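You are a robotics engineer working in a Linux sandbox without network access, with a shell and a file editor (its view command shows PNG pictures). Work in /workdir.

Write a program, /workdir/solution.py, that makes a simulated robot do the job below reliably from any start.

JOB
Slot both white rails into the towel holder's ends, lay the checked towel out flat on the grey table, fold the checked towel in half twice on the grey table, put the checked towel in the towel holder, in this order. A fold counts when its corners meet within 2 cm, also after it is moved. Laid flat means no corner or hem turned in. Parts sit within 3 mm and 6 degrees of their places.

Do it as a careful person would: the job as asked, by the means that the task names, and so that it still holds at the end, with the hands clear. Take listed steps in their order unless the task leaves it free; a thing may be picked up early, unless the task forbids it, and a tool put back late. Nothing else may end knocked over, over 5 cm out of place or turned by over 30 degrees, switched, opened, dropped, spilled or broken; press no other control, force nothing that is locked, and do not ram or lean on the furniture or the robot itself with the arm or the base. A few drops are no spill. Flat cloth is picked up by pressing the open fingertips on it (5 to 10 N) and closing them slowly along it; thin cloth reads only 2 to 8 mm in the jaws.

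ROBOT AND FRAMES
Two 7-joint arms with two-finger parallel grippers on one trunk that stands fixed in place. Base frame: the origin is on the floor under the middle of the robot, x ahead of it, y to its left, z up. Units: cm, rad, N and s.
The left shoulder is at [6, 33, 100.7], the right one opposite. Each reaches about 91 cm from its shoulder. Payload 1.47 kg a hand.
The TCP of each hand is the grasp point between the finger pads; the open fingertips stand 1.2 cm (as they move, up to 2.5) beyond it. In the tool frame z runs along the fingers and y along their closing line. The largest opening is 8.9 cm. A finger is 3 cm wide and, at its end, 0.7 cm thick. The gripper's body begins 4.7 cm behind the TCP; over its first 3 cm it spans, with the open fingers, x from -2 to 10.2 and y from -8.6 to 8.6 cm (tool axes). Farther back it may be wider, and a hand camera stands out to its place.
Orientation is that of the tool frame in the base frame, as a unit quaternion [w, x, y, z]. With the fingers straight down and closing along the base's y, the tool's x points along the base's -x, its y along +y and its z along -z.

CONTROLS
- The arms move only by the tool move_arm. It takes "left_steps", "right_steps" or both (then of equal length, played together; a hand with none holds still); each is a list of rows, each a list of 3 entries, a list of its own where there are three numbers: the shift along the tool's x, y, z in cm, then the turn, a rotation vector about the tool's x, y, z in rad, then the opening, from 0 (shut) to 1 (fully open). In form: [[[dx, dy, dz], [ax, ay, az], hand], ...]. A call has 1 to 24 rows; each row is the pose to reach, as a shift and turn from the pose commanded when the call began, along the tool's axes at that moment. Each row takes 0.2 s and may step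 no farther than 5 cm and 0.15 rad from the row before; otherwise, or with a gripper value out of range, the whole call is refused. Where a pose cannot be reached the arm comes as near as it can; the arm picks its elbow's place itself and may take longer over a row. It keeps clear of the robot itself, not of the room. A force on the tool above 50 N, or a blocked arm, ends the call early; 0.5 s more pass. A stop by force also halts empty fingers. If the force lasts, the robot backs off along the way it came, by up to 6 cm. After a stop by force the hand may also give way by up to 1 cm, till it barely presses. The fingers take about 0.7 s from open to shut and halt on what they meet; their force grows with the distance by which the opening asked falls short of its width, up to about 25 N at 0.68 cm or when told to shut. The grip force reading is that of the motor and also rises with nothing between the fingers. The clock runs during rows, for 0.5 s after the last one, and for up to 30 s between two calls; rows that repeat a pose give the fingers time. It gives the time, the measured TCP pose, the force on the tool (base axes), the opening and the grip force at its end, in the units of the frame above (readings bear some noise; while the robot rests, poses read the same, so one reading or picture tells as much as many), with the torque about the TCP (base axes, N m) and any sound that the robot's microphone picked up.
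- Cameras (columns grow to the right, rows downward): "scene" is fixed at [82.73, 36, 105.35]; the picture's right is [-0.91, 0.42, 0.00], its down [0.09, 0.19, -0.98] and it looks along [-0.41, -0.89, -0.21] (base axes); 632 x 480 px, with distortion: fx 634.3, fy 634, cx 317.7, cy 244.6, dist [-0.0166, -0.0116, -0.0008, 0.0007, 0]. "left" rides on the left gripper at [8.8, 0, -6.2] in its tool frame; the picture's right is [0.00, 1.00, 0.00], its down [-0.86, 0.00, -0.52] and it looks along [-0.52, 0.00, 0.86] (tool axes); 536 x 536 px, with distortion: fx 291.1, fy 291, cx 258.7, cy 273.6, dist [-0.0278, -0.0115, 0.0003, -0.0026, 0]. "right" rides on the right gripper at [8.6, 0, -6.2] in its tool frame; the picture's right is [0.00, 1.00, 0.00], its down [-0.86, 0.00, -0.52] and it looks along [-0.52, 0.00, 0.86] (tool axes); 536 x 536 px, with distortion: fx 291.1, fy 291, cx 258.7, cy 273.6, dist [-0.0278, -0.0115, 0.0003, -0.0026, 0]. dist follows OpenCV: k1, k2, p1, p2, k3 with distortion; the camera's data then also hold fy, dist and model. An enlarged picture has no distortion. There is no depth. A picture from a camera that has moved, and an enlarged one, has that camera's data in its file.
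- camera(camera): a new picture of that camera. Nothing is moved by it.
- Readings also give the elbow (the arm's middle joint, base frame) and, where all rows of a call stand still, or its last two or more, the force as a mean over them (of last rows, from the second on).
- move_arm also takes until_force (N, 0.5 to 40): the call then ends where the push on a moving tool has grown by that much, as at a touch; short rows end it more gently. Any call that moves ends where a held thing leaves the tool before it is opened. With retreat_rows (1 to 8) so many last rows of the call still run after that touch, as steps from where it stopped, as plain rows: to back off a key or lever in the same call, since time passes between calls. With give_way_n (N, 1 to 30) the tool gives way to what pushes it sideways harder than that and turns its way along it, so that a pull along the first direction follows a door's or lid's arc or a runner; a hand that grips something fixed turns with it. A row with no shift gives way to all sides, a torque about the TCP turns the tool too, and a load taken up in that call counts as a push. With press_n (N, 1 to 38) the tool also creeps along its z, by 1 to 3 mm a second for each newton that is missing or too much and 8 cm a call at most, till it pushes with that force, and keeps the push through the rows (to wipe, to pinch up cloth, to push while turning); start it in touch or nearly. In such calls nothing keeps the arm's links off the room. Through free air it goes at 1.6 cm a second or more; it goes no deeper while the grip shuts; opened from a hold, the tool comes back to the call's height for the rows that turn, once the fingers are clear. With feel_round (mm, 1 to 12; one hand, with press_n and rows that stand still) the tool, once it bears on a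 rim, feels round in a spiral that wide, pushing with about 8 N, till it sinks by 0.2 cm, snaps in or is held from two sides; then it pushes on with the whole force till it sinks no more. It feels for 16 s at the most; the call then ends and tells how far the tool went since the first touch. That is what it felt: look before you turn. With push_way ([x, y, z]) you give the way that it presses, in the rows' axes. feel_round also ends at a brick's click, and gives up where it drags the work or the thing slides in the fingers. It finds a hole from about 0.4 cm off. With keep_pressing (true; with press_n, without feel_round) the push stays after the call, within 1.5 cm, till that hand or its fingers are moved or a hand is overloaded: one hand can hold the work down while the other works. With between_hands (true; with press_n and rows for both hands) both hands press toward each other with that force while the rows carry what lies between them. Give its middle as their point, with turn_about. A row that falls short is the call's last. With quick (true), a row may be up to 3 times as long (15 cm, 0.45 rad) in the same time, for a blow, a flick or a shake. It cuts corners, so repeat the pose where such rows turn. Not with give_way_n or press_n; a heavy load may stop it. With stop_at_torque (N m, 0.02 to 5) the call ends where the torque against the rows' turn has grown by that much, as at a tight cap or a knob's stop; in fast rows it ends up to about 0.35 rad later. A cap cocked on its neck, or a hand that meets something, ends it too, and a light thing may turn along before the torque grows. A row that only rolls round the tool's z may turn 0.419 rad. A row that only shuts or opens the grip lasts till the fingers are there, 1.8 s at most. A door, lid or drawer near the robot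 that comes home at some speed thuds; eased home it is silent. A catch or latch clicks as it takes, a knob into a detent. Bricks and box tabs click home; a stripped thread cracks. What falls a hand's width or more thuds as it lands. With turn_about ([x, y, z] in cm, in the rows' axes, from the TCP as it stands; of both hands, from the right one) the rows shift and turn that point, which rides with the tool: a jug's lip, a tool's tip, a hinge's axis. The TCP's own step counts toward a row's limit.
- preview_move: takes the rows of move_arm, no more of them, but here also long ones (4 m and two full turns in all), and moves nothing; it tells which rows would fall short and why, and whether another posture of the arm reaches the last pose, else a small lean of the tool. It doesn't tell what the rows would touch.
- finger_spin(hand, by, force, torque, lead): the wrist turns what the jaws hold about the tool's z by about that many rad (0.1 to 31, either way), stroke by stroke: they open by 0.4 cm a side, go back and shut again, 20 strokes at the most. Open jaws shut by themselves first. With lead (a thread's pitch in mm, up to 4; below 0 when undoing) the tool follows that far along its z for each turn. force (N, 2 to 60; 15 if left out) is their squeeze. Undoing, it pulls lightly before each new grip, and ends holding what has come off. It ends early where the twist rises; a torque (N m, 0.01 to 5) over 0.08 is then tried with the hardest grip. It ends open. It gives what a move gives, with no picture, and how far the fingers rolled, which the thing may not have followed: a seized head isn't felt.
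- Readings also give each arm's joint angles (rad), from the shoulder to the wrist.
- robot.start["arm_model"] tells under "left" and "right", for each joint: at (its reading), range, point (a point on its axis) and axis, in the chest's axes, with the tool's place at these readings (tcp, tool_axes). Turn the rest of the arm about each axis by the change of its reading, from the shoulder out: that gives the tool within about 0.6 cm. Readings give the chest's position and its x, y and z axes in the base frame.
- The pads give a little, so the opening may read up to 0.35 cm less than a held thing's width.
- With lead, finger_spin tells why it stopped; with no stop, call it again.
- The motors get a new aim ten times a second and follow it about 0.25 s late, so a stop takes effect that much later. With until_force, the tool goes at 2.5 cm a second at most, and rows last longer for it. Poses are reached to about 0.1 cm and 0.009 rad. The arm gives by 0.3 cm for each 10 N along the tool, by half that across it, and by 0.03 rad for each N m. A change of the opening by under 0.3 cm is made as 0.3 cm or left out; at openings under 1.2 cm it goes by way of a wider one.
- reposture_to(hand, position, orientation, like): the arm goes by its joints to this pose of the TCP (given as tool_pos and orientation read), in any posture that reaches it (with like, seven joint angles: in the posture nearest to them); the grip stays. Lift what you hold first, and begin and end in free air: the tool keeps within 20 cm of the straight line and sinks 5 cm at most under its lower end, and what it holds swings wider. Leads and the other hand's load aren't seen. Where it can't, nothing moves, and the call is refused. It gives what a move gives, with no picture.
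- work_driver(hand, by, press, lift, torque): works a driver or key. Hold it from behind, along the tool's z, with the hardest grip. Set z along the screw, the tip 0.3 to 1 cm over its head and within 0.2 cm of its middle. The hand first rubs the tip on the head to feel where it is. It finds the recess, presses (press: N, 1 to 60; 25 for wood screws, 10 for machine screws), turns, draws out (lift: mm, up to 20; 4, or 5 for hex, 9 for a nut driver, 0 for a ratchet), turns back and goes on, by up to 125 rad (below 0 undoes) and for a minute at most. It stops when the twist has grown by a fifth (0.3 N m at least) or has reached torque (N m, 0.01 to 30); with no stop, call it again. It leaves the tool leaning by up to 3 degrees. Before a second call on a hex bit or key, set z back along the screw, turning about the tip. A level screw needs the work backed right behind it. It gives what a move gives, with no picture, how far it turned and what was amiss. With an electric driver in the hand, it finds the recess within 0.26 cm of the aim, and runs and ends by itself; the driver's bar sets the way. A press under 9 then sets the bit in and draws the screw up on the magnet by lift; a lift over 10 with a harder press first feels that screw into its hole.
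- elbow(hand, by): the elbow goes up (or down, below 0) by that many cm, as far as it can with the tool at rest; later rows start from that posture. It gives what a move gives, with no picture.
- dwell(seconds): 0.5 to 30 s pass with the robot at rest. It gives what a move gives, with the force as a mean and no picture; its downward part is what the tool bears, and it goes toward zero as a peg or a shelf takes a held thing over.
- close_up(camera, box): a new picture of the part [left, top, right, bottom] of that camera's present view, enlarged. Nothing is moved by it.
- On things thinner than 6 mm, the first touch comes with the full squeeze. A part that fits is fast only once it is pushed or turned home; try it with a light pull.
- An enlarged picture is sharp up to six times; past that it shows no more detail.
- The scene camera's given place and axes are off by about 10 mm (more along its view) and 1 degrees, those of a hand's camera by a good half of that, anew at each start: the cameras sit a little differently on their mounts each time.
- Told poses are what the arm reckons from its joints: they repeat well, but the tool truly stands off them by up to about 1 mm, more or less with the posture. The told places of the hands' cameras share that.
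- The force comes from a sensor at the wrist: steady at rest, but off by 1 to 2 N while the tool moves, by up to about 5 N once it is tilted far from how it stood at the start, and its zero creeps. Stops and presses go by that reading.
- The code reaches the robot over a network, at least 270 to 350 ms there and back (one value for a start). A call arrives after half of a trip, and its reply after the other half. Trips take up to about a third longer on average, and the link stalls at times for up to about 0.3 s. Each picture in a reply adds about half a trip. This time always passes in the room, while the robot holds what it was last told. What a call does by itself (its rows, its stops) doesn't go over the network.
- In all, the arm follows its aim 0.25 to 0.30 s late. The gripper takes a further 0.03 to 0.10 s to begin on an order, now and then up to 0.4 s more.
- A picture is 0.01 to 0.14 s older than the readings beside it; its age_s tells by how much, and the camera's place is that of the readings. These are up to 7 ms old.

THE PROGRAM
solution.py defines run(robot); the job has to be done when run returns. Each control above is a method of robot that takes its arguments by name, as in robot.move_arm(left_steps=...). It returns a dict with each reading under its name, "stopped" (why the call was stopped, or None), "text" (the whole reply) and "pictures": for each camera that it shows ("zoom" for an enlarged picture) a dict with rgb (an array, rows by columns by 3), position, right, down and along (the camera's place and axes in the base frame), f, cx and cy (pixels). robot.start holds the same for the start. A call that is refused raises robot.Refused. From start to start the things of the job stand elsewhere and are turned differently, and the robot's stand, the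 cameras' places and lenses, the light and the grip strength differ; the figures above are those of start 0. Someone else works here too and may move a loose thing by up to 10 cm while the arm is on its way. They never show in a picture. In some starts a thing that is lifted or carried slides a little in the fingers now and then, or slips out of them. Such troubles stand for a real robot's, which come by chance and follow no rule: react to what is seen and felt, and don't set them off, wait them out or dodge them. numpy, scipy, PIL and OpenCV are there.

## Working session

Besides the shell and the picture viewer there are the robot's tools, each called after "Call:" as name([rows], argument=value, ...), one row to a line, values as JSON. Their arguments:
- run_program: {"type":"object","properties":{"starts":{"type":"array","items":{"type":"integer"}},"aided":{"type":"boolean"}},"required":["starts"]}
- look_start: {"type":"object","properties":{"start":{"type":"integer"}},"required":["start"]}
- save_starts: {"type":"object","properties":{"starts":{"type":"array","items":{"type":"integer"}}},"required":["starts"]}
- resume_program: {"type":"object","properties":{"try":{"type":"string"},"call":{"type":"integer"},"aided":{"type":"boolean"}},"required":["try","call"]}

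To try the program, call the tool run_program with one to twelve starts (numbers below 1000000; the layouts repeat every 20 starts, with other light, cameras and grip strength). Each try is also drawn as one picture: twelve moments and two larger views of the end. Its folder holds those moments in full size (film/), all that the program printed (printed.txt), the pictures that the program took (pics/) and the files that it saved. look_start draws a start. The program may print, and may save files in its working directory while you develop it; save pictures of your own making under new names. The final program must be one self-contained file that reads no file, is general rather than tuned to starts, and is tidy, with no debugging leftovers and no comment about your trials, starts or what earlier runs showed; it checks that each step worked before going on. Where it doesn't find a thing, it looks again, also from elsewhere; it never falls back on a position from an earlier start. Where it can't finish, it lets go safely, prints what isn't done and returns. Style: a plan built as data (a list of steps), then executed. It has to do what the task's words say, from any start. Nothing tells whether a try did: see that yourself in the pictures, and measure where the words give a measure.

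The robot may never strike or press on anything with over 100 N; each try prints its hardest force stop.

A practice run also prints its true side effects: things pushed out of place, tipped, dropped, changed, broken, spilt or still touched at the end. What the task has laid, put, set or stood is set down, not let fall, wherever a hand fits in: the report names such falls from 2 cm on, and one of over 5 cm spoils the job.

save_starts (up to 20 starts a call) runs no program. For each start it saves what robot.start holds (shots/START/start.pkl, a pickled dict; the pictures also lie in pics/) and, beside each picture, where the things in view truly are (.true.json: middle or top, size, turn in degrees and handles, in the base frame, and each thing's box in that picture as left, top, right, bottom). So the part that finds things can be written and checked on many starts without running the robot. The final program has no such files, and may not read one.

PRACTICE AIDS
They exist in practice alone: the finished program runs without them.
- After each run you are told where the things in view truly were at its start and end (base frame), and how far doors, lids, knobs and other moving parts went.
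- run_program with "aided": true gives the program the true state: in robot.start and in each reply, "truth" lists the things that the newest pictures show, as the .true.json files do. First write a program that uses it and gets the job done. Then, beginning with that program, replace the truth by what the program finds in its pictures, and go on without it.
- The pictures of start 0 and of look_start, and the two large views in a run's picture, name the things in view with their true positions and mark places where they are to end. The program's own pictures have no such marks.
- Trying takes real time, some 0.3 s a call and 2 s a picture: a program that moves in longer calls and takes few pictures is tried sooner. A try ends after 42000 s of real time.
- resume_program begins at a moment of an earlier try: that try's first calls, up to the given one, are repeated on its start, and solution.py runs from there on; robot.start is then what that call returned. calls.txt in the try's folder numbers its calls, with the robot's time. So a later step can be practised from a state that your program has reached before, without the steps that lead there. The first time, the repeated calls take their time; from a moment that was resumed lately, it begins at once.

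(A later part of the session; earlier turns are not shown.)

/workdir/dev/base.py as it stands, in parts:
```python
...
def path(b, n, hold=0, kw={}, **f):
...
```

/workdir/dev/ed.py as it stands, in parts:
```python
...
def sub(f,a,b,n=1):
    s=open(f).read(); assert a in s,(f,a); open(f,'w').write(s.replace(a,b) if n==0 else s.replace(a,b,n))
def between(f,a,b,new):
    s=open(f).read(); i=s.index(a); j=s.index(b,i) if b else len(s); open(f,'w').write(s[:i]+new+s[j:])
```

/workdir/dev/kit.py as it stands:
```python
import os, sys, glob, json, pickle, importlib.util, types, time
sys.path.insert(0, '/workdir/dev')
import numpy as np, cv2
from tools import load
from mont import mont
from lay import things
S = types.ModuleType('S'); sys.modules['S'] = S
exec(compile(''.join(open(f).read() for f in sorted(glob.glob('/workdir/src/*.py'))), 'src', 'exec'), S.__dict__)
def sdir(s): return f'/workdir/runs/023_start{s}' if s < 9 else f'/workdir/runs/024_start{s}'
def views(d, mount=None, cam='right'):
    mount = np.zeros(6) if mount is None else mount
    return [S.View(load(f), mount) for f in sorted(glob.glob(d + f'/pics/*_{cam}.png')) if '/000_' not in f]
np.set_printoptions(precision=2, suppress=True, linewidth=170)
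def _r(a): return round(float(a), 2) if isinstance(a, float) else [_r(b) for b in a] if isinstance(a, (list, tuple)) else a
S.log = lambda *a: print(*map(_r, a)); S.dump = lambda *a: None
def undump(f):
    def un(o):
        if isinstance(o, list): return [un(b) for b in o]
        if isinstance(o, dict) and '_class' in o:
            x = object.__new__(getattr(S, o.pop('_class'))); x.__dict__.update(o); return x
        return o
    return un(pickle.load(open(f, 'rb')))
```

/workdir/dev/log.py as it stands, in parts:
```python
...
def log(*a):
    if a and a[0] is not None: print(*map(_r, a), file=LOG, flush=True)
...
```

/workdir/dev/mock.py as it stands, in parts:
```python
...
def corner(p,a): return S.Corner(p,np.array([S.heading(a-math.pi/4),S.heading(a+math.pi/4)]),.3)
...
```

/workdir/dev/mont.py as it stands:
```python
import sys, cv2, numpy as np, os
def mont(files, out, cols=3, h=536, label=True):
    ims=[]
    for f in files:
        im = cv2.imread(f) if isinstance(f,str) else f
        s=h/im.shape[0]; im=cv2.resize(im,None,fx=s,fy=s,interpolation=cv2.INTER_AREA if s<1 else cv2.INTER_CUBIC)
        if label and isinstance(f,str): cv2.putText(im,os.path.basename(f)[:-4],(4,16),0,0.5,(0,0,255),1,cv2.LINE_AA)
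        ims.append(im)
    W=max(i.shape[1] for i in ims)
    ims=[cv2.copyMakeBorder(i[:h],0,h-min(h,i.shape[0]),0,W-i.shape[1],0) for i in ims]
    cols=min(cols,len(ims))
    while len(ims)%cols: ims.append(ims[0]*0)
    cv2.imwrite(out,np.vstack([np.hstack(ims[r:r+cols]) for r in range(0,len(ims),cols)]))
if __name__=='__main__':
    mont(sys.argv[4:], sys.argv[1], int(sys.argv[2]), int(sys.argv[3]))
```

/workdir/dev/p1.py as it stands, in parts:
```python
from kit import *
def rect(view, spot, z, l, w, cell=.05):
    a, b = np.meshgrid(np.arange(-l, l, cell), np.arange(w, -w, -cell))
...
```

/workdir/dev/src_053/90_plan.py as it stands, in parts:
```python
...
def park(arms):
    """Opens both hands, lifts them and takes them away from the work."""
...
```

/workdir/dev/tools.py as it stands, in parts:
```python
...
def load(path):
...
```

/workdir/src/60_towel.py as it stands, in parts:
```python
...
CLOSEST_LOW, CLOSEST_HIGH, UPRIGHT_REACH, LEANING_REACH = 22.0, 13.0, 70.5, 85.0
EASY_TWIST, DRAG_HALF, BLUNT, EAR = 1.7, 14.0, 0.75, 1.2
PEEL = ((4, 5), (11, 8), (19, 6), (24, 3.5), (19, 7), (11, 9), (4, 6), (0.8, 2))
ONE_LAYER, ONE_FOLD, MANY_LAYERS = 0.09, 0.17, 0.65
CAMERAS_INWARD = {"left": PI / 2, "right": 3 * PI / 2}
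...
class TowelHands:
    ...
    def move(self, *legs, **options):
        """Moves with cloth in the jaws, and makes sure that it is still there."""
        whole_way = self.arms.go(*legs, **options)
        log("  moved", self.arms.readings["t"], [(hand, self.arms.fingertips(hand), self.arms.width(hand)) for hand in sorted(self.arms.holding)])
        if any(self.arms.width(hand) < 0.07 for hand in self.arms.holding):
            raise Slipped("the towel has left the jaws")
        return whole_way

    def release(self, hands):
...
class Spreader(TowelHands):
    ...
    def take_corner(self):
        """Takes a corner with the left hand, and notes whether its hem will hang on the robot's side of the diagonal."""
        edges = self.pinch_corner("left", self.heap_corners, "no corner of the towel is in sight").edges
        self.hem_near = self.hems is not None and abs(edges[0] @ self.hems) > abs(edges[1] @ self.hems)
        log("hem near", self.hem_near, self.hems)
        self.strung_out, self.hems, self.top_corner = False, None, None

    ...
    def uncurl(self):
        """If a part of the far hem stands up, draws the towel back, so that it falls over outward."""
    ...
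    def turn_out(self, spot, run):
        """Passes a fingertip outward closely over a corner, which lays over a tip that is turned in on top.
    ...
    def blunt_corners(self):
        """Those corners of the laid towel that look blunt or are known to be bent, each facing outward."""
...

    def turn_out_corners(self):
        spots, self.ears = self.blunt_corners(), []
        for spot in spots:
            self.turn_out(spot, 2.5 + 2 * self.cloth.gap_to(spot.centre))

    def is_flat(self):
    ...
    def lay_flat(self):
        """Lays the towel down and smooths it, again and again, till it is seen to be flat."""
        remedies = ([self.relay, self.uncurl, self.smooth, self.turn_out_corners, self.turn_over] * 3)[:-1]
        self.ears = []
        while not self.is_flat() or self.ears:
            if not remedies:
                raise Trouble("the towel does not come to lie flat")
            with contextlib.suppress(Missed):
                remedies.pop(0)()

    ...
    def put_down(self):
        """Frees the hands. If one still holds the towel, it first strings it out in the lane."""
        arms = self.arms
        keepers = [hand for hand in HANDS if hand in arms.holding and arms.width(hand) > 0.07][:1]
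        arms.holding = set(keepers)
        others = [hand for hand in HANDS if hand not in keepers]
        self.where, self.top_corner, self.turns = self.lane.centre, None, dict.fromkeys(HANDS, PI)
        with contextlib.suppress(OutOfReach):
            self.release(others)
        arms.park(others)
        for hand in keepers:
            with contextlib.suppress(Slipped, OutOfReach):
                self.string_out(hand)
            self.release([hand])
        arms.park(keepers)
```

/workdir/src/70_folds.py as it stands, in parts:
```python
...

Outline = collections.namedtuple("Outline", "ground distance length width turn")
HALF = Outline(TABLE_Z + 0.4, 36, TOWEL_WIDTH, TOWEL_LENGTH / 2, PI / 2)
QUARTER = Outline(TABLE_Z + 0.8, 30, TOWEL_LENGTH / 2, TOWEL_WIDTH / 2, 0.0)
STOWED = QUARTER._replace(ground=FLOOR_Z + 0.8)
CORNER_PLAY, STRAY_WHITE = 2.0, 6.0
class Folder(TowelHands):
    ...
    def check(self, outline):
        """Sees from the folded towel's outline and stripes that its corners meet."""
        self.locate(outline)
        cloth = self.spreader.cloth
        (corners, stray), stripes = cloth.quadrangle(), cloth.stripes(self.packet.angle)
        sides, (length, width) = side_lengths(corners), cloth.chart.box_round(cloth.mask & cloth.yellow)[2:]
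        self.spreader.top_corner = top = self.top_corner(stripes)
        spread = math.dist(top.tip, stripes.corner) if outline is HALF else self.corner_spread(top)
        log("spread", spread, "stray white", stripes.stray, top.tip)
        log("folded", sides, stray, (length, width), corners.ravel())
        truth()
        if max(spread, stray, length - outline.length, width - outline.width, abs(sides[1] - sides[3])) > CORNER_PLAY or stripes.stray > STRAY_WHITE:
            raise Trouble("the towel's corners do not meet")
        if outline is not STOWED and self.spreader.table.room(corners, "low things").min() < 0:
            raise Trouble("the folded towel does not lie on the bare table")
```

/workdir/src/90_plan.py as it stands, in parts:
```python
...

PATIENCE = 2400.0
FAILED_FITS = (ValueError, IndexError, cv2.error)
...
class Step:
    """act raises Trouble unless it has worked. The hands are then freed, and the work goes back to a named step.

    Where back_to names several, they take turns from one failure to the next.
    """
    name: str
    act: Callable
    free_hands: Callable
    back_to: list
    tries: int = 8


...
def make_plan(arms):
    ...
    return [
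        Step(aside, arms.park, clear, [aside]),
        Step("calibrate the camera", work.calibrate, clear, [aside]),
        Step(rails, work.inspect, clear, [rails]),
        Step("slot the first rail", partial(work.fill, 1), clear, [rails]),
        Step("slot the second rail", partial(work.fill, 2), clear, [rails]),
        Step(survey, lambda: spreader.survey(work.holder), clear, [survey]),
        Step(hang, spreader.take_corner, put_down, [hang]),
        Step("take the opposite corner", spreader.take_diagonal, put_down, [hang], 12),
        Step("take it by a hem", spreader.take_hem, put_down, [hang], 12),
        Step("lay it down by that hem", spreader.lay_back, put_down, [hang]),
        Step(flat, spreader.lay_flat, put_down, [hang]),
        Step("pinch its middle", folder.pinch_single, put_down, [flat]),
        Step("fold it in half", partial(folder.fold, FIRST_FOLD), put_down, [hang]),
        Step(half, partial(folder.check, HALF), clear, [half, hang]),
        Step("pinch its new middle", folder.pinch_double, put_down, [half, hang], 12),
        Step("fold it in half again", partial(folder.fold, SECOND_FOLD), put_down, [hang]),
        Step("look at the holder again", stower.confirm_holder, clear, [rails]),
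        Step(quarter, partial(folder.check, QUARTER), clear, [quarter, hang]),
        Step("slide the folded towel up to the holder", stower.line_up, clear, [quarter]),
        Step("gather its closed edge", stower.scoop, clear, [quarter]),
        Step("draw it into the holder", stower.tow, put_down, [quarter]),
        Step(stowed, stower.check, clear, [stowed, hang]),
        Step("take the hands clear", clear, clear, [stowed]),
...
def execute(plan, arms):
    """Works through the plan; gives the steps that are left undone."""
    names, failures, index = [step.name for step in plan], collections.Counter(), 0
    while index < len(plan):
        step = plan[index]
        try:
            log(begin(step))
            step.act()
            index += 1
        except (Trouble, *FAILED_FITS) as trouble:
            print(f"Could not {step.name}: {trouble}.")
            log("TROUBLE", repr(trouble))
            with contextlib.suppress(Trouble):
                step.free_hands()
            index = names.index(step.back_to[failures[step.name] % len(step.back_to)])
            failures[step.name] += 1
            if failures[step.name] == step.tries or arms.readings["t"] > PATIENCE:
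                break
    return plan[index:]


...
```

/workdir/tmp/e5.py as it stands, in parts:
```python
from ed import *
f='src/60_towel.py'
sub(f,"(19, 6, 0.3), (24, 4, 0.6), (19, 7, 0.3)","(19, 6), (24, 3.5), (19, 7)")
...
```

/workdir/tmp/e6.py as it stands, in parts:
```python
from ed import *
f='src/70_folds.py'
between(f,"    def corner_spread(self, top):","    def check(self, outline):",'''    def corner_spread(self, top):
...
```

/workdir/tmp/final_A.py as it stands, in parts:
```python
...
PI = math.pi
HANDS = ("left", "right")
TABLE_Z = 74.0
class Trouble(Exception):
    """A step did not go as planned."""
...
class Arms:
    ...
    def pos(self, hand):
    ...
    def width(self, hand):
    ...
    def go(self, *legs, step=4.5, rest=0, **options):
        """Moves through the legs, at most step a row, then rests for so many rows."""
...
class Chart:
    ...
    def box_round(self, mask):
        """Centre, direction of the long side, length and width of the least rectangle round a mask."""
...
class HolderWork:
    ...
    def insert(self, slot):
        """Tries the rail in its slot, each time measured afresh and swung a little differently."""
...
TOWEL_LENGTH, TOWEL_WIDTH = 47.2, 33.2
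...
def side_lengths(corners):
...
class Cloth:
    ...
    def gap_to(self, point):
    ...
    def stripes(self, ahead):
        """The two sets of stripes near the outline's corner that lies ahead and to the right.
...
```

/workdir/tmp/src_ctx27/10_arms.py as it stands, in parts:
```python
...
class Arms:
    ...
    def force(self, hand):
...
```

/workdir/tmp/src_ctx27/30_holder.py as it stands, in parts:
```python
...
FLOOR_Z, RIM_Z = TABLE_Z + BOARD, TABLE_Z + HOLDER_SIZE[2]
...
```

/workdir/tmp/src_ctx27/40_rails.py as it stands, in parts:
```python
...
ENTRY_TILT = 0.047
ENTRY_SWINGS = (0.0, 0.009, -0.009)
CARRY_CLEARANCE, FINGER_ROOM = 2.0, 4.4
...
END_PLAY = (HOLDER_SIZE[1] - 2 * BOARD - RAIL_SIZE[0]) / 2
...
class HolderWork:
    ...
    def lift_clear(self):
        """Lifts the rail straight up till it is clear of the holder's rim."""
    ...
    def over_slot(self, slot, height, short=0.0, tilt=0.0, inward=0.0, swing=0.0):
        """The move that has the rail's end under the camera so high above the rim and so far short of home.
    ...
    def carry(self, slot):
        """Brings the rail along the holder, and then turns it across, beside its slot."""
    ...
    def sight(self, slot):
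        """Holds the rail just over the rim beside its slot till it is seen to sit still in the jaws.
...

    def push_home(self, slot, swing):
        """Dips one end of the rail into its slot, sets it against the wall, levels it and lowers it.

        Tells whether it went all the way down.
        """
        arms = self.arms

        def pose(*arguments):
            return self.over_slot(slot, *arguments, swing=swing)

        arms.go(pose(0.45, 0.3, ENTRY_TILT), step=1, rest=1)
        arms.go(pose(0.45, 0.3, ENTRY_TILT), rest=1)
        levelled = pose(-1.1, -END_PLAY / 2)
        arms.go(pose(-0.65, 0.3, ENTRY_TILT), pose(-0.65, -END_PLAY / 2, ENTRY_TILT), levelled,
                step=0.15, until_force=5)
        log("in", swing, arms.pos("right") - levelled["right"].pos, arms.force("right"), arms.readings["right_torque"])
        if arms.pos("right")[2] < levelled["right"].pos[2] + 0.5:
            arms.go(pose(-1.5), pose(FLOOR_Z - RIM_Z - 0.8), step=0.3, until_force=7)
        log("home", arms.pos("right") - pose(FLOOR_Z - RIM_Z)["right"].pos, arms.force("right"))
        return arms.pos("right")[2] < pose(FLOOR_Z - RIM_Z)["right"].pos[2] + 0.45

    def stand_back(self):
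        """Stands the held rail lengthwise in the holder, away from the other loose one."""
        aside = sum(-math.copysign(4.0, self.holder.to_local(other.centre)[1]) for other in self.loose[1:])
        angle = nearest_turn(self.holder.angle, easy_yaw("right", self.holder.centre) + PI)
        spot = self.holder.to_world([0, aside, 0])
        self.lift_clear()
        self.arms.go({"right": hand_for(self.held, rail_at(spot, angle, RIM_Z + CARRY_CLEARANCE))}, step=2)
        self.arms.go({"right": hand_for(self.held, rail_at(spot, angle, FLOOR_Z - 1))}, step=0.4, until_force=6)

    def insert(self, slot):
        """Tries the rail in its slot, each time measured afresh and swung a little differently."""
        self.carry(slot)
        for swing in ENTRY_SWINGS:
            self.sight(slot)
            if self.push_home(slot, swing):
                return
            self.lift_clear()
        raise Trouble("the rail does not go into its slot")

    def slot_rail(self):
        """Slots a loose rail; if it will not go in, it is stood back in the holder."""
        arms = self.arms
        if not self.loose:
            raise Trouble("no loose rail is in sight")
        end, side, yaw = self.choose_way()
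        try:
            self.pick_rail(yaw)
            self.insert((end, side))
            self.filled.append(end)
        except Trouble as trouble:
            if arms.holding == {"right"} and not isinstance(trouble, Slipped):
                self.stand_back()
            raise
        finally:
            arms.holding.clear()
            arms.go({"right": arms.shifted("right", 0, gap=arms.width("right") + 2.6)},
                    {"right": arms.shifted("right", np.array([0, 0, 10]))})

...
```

```bash
cd /workdir/dev; cat > z3.py <<'EOF'
import pickle, numpy as np, sys
sys.path.insert(0,'.')
from kit import *
R=pickle.load(open('/workdir/tmp/z2.pkl','rb'))
for kinds in (('c2','sl'),('c3',)):
    Q=[r for r in R if r['kind'] in kinds and r['proud'] and r['true']<3.8]
    for r in sorted(Q,key=lambda r:r['true']): print(r['run'][-3:],r['kind'],r['true'],'est %.1f stray %.1f dl %4.1f dw %4.1f ends %.1f beyond %.1f beside %.1f lag %.1f'%(r['est'],r['stray'],r['dl'],r['dw'],r['ends'],r['proud'][0],r['proud'][1],r['proud'][3]))
EOF
python3 z3.py | grep -v " c2 "
```

```text
342 sl 1.0 est 1.3 stray 0.4 dl -0.3 dw  0.5 ends 0.4 beyond 0.1 beside 0.4 lag 0.6
316 sl 1.2 est 1.0 stray 0.4 dl  0.0 dw  0.7 ends 0.7 beyond 0.0 beside 0.9 lag 0.0
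317 sl 1.2 est 1.7 stray 0.6 dl -0.4 dw  0.7 ends 0.6 beyond 0.5 beside 0.6 lag 0.5
337 sl 1.2 est 1.2 stray 0.6 dl -0.4 dw  0.6 ends 0.4 beyond 0.1 beside 1.0 lag 0.0
343 sl 1.2 est 1.2 stray 0.7 dl -0.5 dw  0.7 ends 0.7 beyond 0.0 beside 0.7 lag 0.3
344 sl 1.2 est 1.6 stray 0.6 dl -0.5 dw  0.9 ends 0.7 beyond 0.2 beside 0.7 lag 0.6
315 sl 1.4 est 1.6 stray 0.6 dl -0.3 dw  0.6 ends 0.5 beyond 0.4 beside 0.5 lag 0.6
323 sl 1.4 est 1.3 stray 0.7 dl -0.3 dw  0.8 ends 0.7 beyond 0.1 beside 0.9 lag 0.2
314 sl 1.5 est 1.9 stray 0.8 dl -0.2 dw  0.9 ends 0.7 beyond 0.3 beside 0.8 lag 0.7
324 sl 1.5 est 1.5 stray 0.5 dl -0.4 dw  0.8 ends 0.6 beyond 0.0 beside 0.5 lag 0.7
345 sl 1.5 est 1.1 stray 0.6 dl -0.6 dw  0.6 ends 0.6 beyond 0.2 beside 0.8 lag 0.1
312 sl 1.6 est 1.5 stray 0.8 dl -0.5 dw  1.0 ends 0.8 beyond 0.4 beside 0.9 lag 0.2
319 sl 1.6 est 1.6 stray 0.6 dl -0.2 dw  0.9 ends 1.0 beyond 0.1 beside 0.7 lag 0.7
327 sl 1.6 est 1.6 stray 0.5 dl -0.4 dw  0.3 ends 0.9 beyond 0.1 beside 0.8 lag 0.5
339 sl 1.6 est 1.7 stray 0.6 dl -0.1 dw  0.9 ends 0.8 beyond 0.1 beside 0.7 lag 0.7
321 sl 1.7 est 1.3 stray 0.4 dl -0.2 dw  0.7 ends 0.6 beyond 0.2 beside 0.8 lag 0.2
325 sl 1.7 est 1.5 stray 0.7 dl -0.5 dw  0.2 ends 0.8 beyond 0.1 beside 0.7 lag 0.5
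325 sl 1.7 est 1.4 stray 0.5 dl -0.4 dw  0.3 ends 1.7 beyond 0.1 beside 0.8 lag 0.4
332 sl 1.9 est 1.4 stray 0.4 dl -0.5 dw  0.6 ends 0.5 beyond 0.2 beside 0.5 lag 0.6
334 sl 1.9 est 1.7 stray 0.9 dl -0.3 dw  1.1 ends 0.9 beyond 0.3 beside 1.0 lag 0.4
347 sl 2.0 est 1.2 stray 0.5 dl -0.3 dw  0.8 ends 0.9 beyond 0.1 beside 1.0 lag 0.0
341 sl 2.1 est 1.6 stray 0.5 dl -0.3 dw  0.9 ends 1.0 beyond 0.2 beside 0.8 lag 0.6
320 sl 2.8 est 2.0 stray 1.2 dl -0.6 dw  1.6 ends 1.4 beyond 0.1 beside 1.7 lag 0.2
312 sl 3.0 est 1.5 stray 0.5 dl -0.4 dw  0.2 ends 0.5 beyond 0.4 beside 1.2 lag 0.0
313 sl 3.2 est 2.5 stray 1.3 dl -0.7 dw  1.9 ends 2.0 beyond 0.1 beside 2.0 lag 0.0
330 sl 3.6 est 1.6 stray 0.4 dl -0.3 dw  1.2 ends 1.1 beyond 0.1 beside 1.3 lag 0.3
344 c3 1.1 est 1.4 stray 0.7 dl -0.7 dw  0.9 ends 1.7 beyond 0.3 beside 0.9 lag 0.2
336 c3 1.2 est 1.3 stray 1.1 dl -0.1 dw  0.8 ends 0.2 beyond 0.5 beside 0.7 lag 0.1
312 c3 1.4 est 2.0 stray 0.7 dl -0.2 dw  0.9 ends 0.3 beyond 0.9 beside 1.4 lag 0.0
316 c3 1.4 est 1.4 stray 0.4 dl  0.2 dw  0.8 ends 1.1 beyond 0.1 beside 1.1 lag 0.0
317 c3 1.4 est 2.0 stray 0.8 dl  0.3 dw  1.1 ends 1.0 beyond 0.5 beside 0.9 lag 0.7
345 c3 1.4 est 1.3 stray 0.7 dl -0.6 dw  1.1 ends 1.2 beyond 0.2 beside 0.9 lag 0.1
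314 c3 1.5 est 1.6 stray 0.5 dl -0.2 dw  1.4 ends 1.0 beyond 0.0 beside 1.2 lag 0.3
343 c3 1.5 est 1.9 stray 0.8 dl -0.2 dw  1.1 ends 0.9 beyond 0.2 beside 0.9 lag 0.7
343 c3 1.5 est 1.8 stray 0.7 dl  0.1 dw  1.1 ends 0.9 beyond 0.2 beside 0.8 lag 0.8
347 c3 1.8 est 1.5 stray 0.7 dl -0.5 dw  1.1 ends 1.4 beyond 0.2 beside 1.1 lag 0.2
327 c3 2.0 est 2.1 stray 1.5 dl -0.1 dw  0.4 ends 1.8 beyond 0.6 beside 0.9 lag 0.7
327 c3 2.0 est 2.0 stray 1.4 dl -0.2 dw  0.4 ends 1.9 beyond 0.6 beside 0.9 lag 0.7
339 c3 2.0 est 2.2 stray 0.8 dl  0.4 dw  1.1 ends 1.0 beyond 0.4 beside 0.8 lag 1.0
339 c3 2.0 est 2.5 stray 0.7 dl  0.1 dw  1.1 ends 1.0 beyond 0.9 beside 0.8 lag 0.9
342 c3 2.0 est 2.1 stray 0.8 dl -0.7 dw  1.0 ends 0.8 beyond 0.5 beside 0.7 lag 0.9
341 c3 2.1 est 1.8 stray 0.8 dl -0.6 dw  1.0 ends 1.6 beyond 0.4 beside 0.8 lag 0.5
334 c3 2.2 est 2.6 stray 0.6 dl -0.3 dw  1.6 ends 1.7 beyond 0.6 beside 1.2 lag 0.9
334 c3 2.2 est 2.7 stray 0.6 dl -0.3 dw  1.8 ends 1.8 beyond 0.6 beside 1.5 lag 0.9
332 c3 2.5 est 2.1 stray 1.0 dl -0.4 dw  0.9 ends 0.1 beyond 0.4 beside 0.4 lag 1.1
330 c3 2.7 est 2.7 stray 0.7 dl -0.0 dw  1.6 ends 1.4 beyond 1.1 beside 1.3 lag 0.7
330 c3 2.7 est 2.7 stray 0.6 dl  0.1 dw  1.6 ends 1.5 beyond 1.1 beside 1.2 lag 0.7
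320 c3 2.8 est 3.1 stray 0.8 dl  0.6 dw  2.6 ends 2.2 beyond 0.3 beside 2.1 lag 1.1
320 c3 2.8 est 3.2 stray 0.9 dl  0.6 dw  2.5 ends 2.2 beyond 0.3 beside 1.9 lag 1.2
323 c3 2.8 est 2.8 stray 1.7 dl  0.9 dw  1.0 ends 0.6 beyond 1.7 beside 0.7 lag 0.7
313 c3 3.1 est 2.7 stray 1.0 dl -0.3 dw  2.2 ends 3.0 beyond 0.2 beside 2.0 lag 0.8
313 c3 3.1 est 2.7 stray 1.0 dl -0.4 dw  2.3 ends 3.0 beyond 0.2 beside 2.0 lag 0.8
324 c3 3.3 est 3.1 stray 1.4 dl  0.8 dw  0.9 ends 0.7 beyond 1.8 beside 0.2 lag 1.4
324 c3 3.3 est 3.1 stray 1.3 dl  0.7 dw  1.0 ends 0.7 beyond 1.7 beside 0.2 lag 1.3
315 c3 3.7 est 3.0 stray 1.1 dl  2.0 dw  1.5 ends 1.4 beyond 2.5 beside 0.5 lag 0.0
315 c3 3.7 est 3.1 stray 1.1 dl  2.0 dw  1.3 ends 1.4 beyond 2.5 beside 0.5 lag 0.0
```

```bash
cd /workdir/dev; python3 w1.py sl,c3 105 | cut -c1-130; cat h31.py
```

```text
105_start336 c3 1.2 0:( 10.9  -7.9 1.4)  1:( 11.1  -8.3 0.9)  2:( 11.9  -7.4 0.9)  3:( 11.4  -7.4 1.7)
105_start337 sl 1.2 0:( 11.6  -7.8 0.9)  1:( 11.7  -7.5 0.1)  2:( 11.9  -8.4 0.2)  3:( 11.2  -8.6 0.3)
105_start337 c3 2.0 0:( 10.8  -8.1 1.8)  1:( 12.2  -7.4 0.9)  2:( 11.6  -8.5 1.0)  3:( 10.7  -8.7 1.1)
105_start337 c3 2.0 0:( 10.8  -8.1 1.8)  1:( 12.2  -7.4 0.9)  2:( 11.6  -8.5 1.0)  3:( 10.7  -8.7 1.1)
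105_start339 sl 1.6 0:( 11.8  -8.1 0.8)  1:( 11.9  -7.3 0.3)  2:( 11.9  -8.4 0.7)  3:( 11.1  -8.6 0.6)
105_start339 c3 2.0 0:( 12.0  -8.2 1.7)  1:( 12.7  -7.2 1.3)  2:( 12.0  -8.8 1.4)  3:( 11.6  -8.8 1.5)
105_start339 c3 2.0 0:( 11.8  -8.2 1.7)  1:( 12.5  -7.2 1.3)  2:( 11.8  -8.8 1.4)  3:( 11.4  -8.8 1.5)
105_start341 sl 2.1 0:( 11.1  -8.3 1.1)  1:( 11.7  -7.3 0.1)  2:( 11.4  -8.8 0.2)  3:( 10.6  -8.7 1.2)
105_start341 c3 2.1 0:( 10.6  -8.2 2.1)  1:( 11.8  -7.6 1.1)  2:( 10.7  -8.9 1.0)  3:( 10.4  -8.7 2.1)
105_start342 sl 1.0 0:( 11.6  -7.9 0.7)  1:( 12.0  -7.6 0.2)  2:( 11.9  -8.2 0.4)  3:( 11.2  -8.3 0.5)
105_start342 c3 2.0 0:( 10.9  -8.0 1.6)  1:( 12.1  -7.2 1.4)  2:( 10.9  -8.5 1.2)  3:( 10.5  -8.4 1.4)
105_start343 sl 1.2 0:( 11.8  -8.3 0.9)  1:( 11.5  -7.7 0.1)  2:( 11.5  -8.6 0.2)  3:( 11.0  -8.8 0.4)
105_start343 c3 1.5 0:( 11.5  -8.4 1.8)  1:( 11.8  -7.9 1.0)  2:( 11.0  -9.0 1.1)  3:( 10.8  -9.0 1.3)
105_start343 c3 1.5 0:( 11.7  -8.4 1.8)  1:( 12.0  -7.9 1.0)  2:( 11.2  -9.0 1.1)  3:( 11.0  -9.0 1.3)
105_start344 sl 1.2 0:( 11.9  -8.1 0.8)  1:( 11.7  -7.6 0.1)  2:( 11.7  -8.4 0.2)  3:( 11.4  -8.8 0.3)
105_start344 c3 1.1 0:( 11.5  -8.0 1.6)  1:( 12.1  -7.8 0.9)  2:( 11.4  -8.4 0.9)  3:( 11.3  -8.6 1.0)
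105_start345 sl 1.5 0:( 11.7  -8.0 0.9)  1:( 11.7  -7.4 0.1)  2:( 11.8  -8.3 0.3)  3:( 11.1  -8.6 0.3)
105_start345 c3 1.4 0:( 11.0  -8.1 1.9)  1:( 11.4  -7.8 0.9)  2:( 11.2  -8.6 1.0)  3:( 10.7  -8.9 1.1)
105_start347 sl 2.0 0:( 11.9  -8.2 0.7)  1:( 12.2  -7.2 0.2)  2:( 11.7  -8.8 0.1)  3:( 11.2  -8.9 0.4)
105_start347 c3 1.8 0:( 11.6  -8.2 1.5)  1:( 12.0  -7.4 1.0)  2:( 11.3  -9.1 0.9)  3:( 11.1  -8.9 1.2)
_begin = begin
def begin(step):
    t = _ARMS[0].readings['t']
    if t > CAP and ('a corner' in step.name or 'rail' in step.name): raise SystemError('time')
    if t > CAP + 250 and 'flat' in step.name: raise SystemError('time')
    _begin(step)
CAP = 800
def run(robot):
    arms = Arms(robot)
    plan = make_plan(arms)
    try:
        print([s.name for s in execute(plan, arms)])
    except SystemError: print('time cap')
```

View /workdir/tmp/m.png

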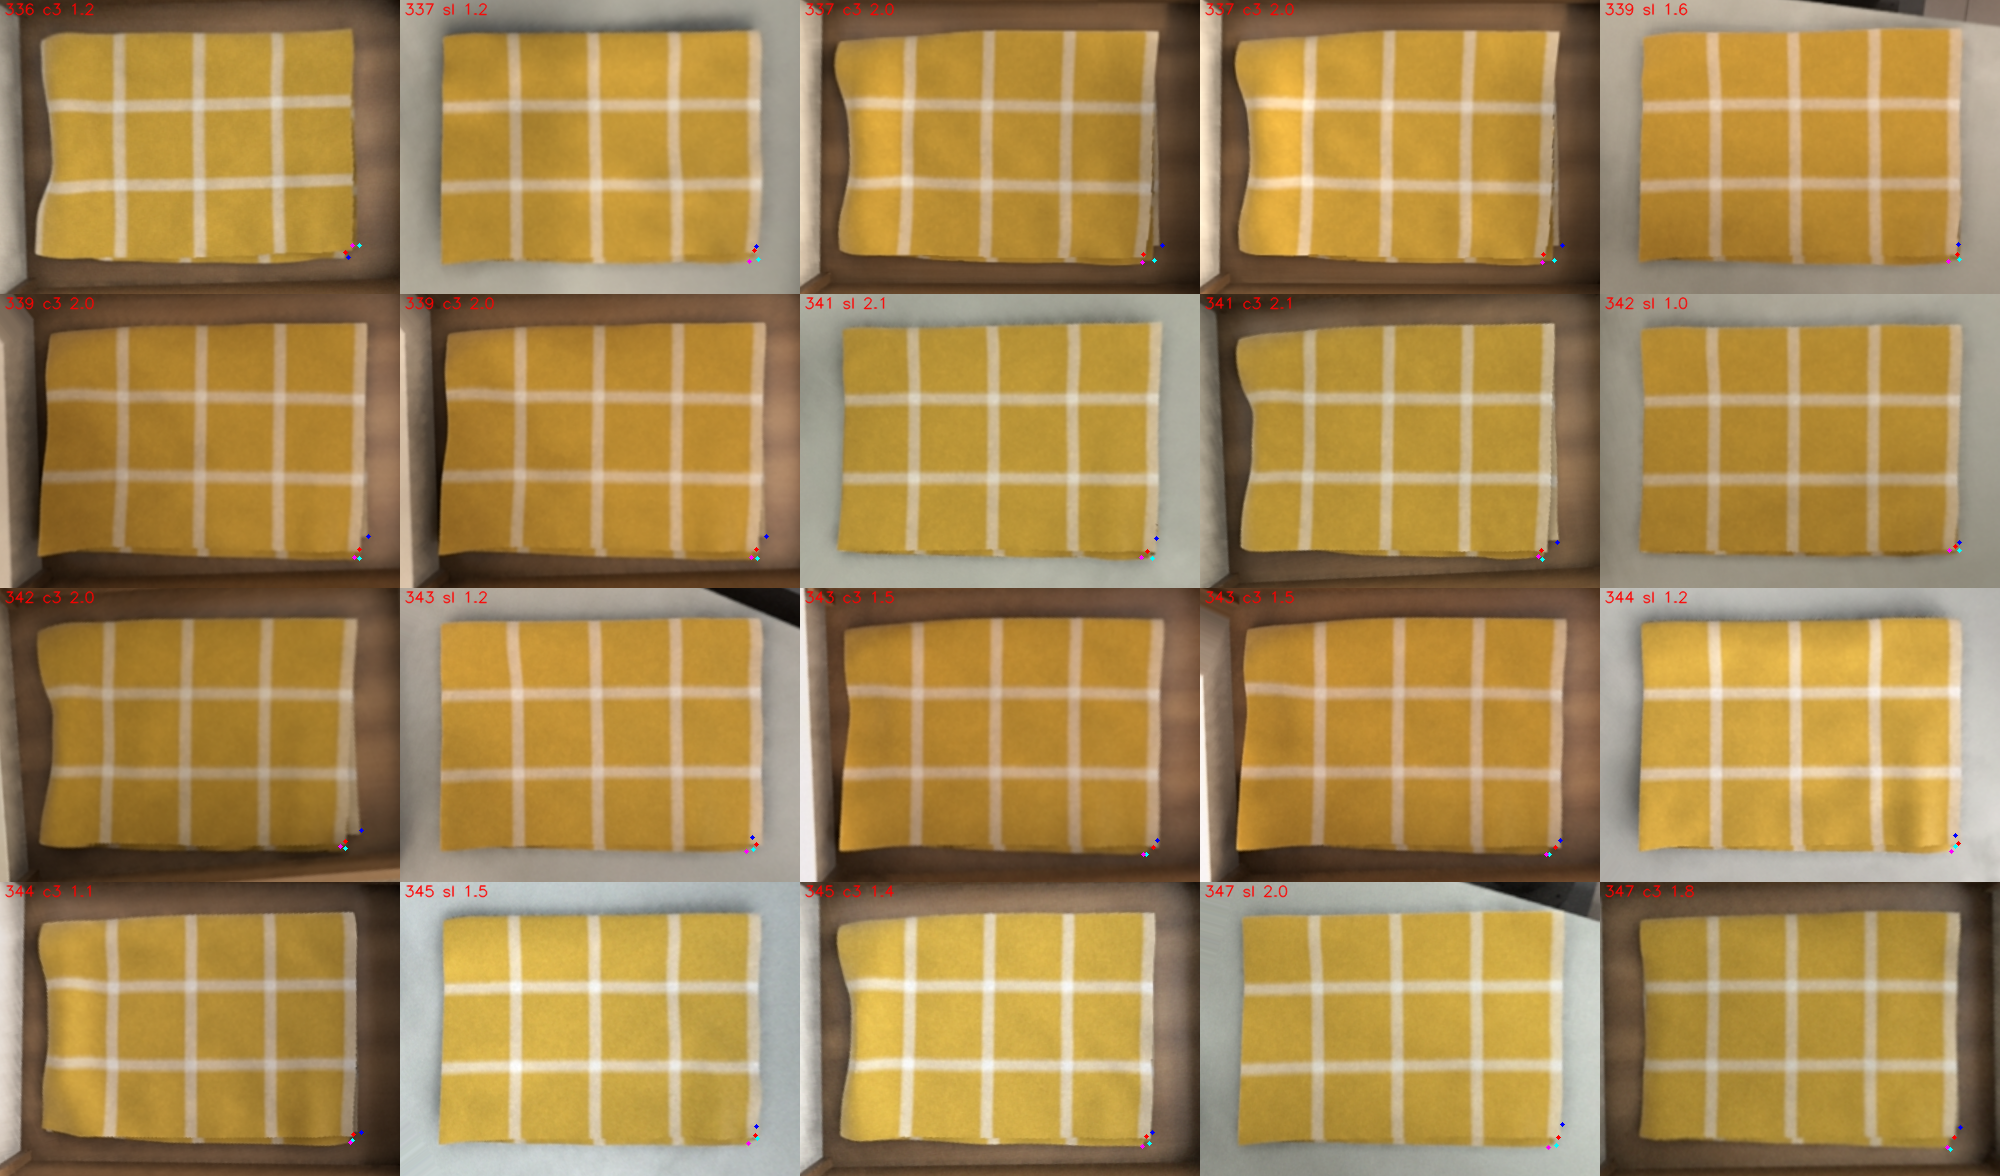

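```bash
cd /workdir; cat > tmp/e.py <<'EOF'
from ed import *
F='src/70_folds.py'
sub(F,'''"ground distance length width turn")
HALF = Outline(TABLE_Z + 0.4, 36, TOWEL_WIDTH, TOWEL_LENGTH / 2, PI / 2)
QUARTER = Outline(TABLE_Z + 0.8, 30, TOWEL_LENGTH / 2, TOWEL_WIDTH / 2, 0.0)''','''"ground distance length width turn stray")
HALF = Outline(TABLE_Z + 0.4, 36, TOWEL_WIDTH, TOWEL_LENGTH / 2, PI / 2, 0.9)
QUARTER = Outline(TABLE_Z + 0.8, 30, TOWEL_LENGTH / 2, TOWEL_WIDTH / 2, 0.0, 2.0)''')
sub(F,'''        if max(spread, stray, length - outline.length, width - outline.width, abs(sides[1] - sides[3])) > CORNER_PLAY or stripes.stray > STRAY_WHITE:''',
'''        if max(spread, length - outline.length, width - outline.width) > CORNER_PLAY or stray > outline.stray or stripes.stray > STRAY_WHITE:''')
sub(F,'''        sides, (length, width) = side_lengths(corners), cloth.chart.box_round(cloth.mask & cloth.yellow)[2:]''','''        length, width = cloth.chart.box_round(cloth.mask & cloth.yellow)[2:]''')
sub(F,'log("folded", sides,','log("folded", side_lengths(corners),')
F='src/60_towel.py'
sub(F,'1.7, 14.0, 0.75, 1.2','1.7, 14.0, 0.95, 1.2')
sub(F,'''    def turn_out_corners(self):
        spots, self.ears = self.blunt_corners(), []
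        for spot in spots:
            self.turn_out(spot, 2.5 + 2 * self.cloth.gap_to(spot.centre))
''','''    def touch_up(self):
        """Turns out the blunt corners; if there are none, it draws the towel straight once more."""
        spots, self.ears = self.blunt_corners(), []
        for spot in spots:
            self.turn_out(spot, 2.5 + 2 * self.cloth.gap_to(spot.centre))
        if not spots:
            self.uncurl()
''')
sub(F,'self.smooth, self.turn_out_corners, self.turn_over]','self.smooth, self.touch_up, self.touch_up, self.turn_over]')
sub(F,'''        """Takes a corner with the left hand, and notes whether its hem will hang on the robot's side of the diagonal."""
''','''        """Takes a corner with the left hand, and notes whether its hem will hang on the robot's side of the diagonal."""
        if "left" in self.arms.holding:
            return
''')
sub(F,'''        arms.park(keepers)
''','''        arms.park(keepers)

    def keep_corner(self):
        """Frees the hands; but if the towel has only slipped from the right one, the left keeps its corner."""
        arms = self.arms
        if arms.holding == set(HANDS) and arms.width("right") < EMPTY < arms.width("left"):
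            self.release(["right"])
            arms.park(["right"])
        else:
            self.put_down()
''')
sub(F,'self.arms.width(hand) < 0.07','self.arms.width(hand) < EMPTY')
sub(F,'arms.width(hand) > 0.07','arms.width(hand) > EMPTY')
sub(F,'ONE_LAYER, ONE_FOLD, MANY_LAYERS = 0.09','EMPTY, ONE_LAYER, ONE_FOLD, MANY_LAYERS = 0.07, 0.09')
F='src/90_plan.py'
sub(F,'PATIENCE = 2400.0','PATIENCE, TRIES = 2400.0, 24')
sub(F,'''    back_to: list
    tries: int = 8
''','''    back_to: list
''')
sub(F,'spreader.take_diagonal, put_down, [hang], 12)','spreader.take_diagonal, put_down, [hang])')
sub(F,'spreader.take_hem, put_down, [hang], 12)','spreader.take_hem, spreader.keep_corner, [hang])')
sub(F,'spreader.lay_back, put_down, [hang])','spreader.lay_back, spreader.keep_corner, [hang])')
sub(F,'[half, hang], 12)','[half, hang])')
sub(F,'== step.tries','== TRIES')
F='src/40_rails.py'
sub(F,'ENTRY_SWINGS = (0.0, 0.009, -0.009)','ENTRY_SHIFTS, ENTRY_SWINGS = (0.0, 0.18, -0.18, 0.36, -0.36), (0.0, 0.009, -0.009, 0.018, -0.018)')
between(F,'    def push_home(self','    def stand_back(self','''    def push_home(self, slot, shift, swing):
        """Dips one end of the rail into its slot, sets it against the wall, levels it and lowers it.

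        Gives how far above its seat it has stopped.
        """
        arms, short = self.arms, 0.3 + abs(shift) / 2

        def pose(*arguments):
            return self.over_slot(slot, *arguments, inward=shift, swing=swing)

        arms.go(pose(0.45, short, ENTRY_TILT), step=1, rest=1)
        arms.go(pose(0.45, short, ENTRY_TILT), rest=1)
        levelled = pose(-1.1, -END_PLAY / 2)
        arms.go(pose(-0.65, short, ENTRY_TILT), pose(-0.65, -END_PLAY / 2, ENTRY_TILT), levelled,
                step=0.15, until_force=5)
        log("in", shift, swing, arms.pos("right") - levelled["right"].pos, arms.force("right"), arms.readings["right_torque"])
        if arms.pos("right")[2] < levelled["right"].pos[2] + 0.5:
            arms.go(pose(-1.5), pose(FLOOR_Z - RIM_Z - 0.8), step=0.3, until_force=7)
        log("home", arms.pos("right") - pose(FLOOR_Z - RIM_Z)["right"].pos, arms.force("right"))
        return arms.pos("right")[2] - pose(FLOOR_Z - RIM_Z)["right"].pos[2]

''')
between(F,'    def insert(self','    def slot_rail(self','''    def insert(self, slot):
        """Tries the rail in its slot, each time measured afresh.

        If the dipped end has caught on the rim, the rail is shifted a little; if it has stopped lower, it is swung.
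        """
        shifts, swings = list(ENTRY_SHIFTS), list(ENTRY_SWINGS)
        self.carry(slot)
        while shifts and swings:
            self.sight(slot)
            above = self.push_home(slot, shifts[0], swings[0])
            if above < 0.45:
                return
            (shifts if above > RIM_Z - FLOOR_Z else swings).pop(0)
            self.lift_clear()
        raise Trouble("the rail does not go into its slot")

''')
EOF
cat dev/ed.py; PYTHONPATH=dev python3 tmp/e.py; sed -n '/def push_home/,/def slot_rail/p' src/40_rails.py | grep -n "def "; sed -n 1,22p src/30_holder.py; cat dev/build.sh; grep -h "^in " runs/{091,094,102,105}*/log.txt | awk '{print}' | python3 -c "
import sys,re
z=[]
for l in sys.stdin:
    v=[float(x) for x in re.findall(r'-?\d+\.\d*',l)]
    z.append(v[3])
print(sorted(z))"
```

```text
import os
os.chdir('/workdir')
def sub(f,a,b,n=1):
    s=open(f).read(); assert a in s,(f,a); open(f,'w').write(s.replace(a,b) if n==0 else s.replace(a,b,n))
def between(f,a,b,new):
    s=open(f).read(); i=s.index(a); j=s.index(b,i) if b else len(s); open(f,'w').write(s[:i]+new+s[j:])
1:    def push_home(self, slot, shift, swing):
8:        def pose(*arguments):
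22:    def stand_back(self):
31:    def insert(self, slot):
47:    def slot_rail(self):
# ---------------------------------------------------------------- seeing the holder and the rails

HOLDER_SIZE = np.array([34.0, 23.0, 5.0])
BOARD = 0.8
FLOOR_Z, RIM_Z = TABLE_Z + BOARD, TABLE_Z + HOLDER_SIZE[2]
SLOT_OFFSET, SLOT_WIDTH, RIB = 15.6, 1.8, 0.4
RAIL_SIZE, RAIL_ROUNDING = np.array([21.2, 1.4, 4.2]), 0.13
MOUNT_SPREAD = np.array([0.01, 0.01, 0.01, 0.5, 0.5, 0.8])
BOX_EDGES = [(a, a | bit) for a in range(8) for bit in (1, 2, 4) if not a & bit]
BOX_CORNERS = np.array([[(k >> axis & 1) - 0.5 for axis in range(3)] for k in range(8)])


FIXED = (0.0,) * 6
ON_TABLE = (1.0, 1.0, 0.0, 0.0, 0.0, 0.1)
CLOSE_BY = (0.5, 0.5, 0.2, 0.003, 0.003, 0.02)
IN_JAWS = (1.0, 0.2, 0.5, 0.0, 0.05, 0.0)
FALLEN = (1.0, 1.0, 1.0, 0.03, 0.1, 0.1)


@dataclass
class Body:
    """A rigid thing made of boxes, each a middle and a size in the thing's own axes.
#!/bin/bash
# build.sh [dev files appended] | final
cd /workdir
if [ "$1" == final ]; then cat src/*.py | grep -v -E '^\s*(log|dump|truth)\(' > solution.py; else cat src/*.py dev/log.py $@ > solution.py; fi
python3 -c "import ast;ast.parse(open('solution.py').read())"; dateTraceback (most recent call last):
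  File "<string>", line 6, in <module>
    z.append(v[3])
             ~^^^
IndexError: list index out of range
```

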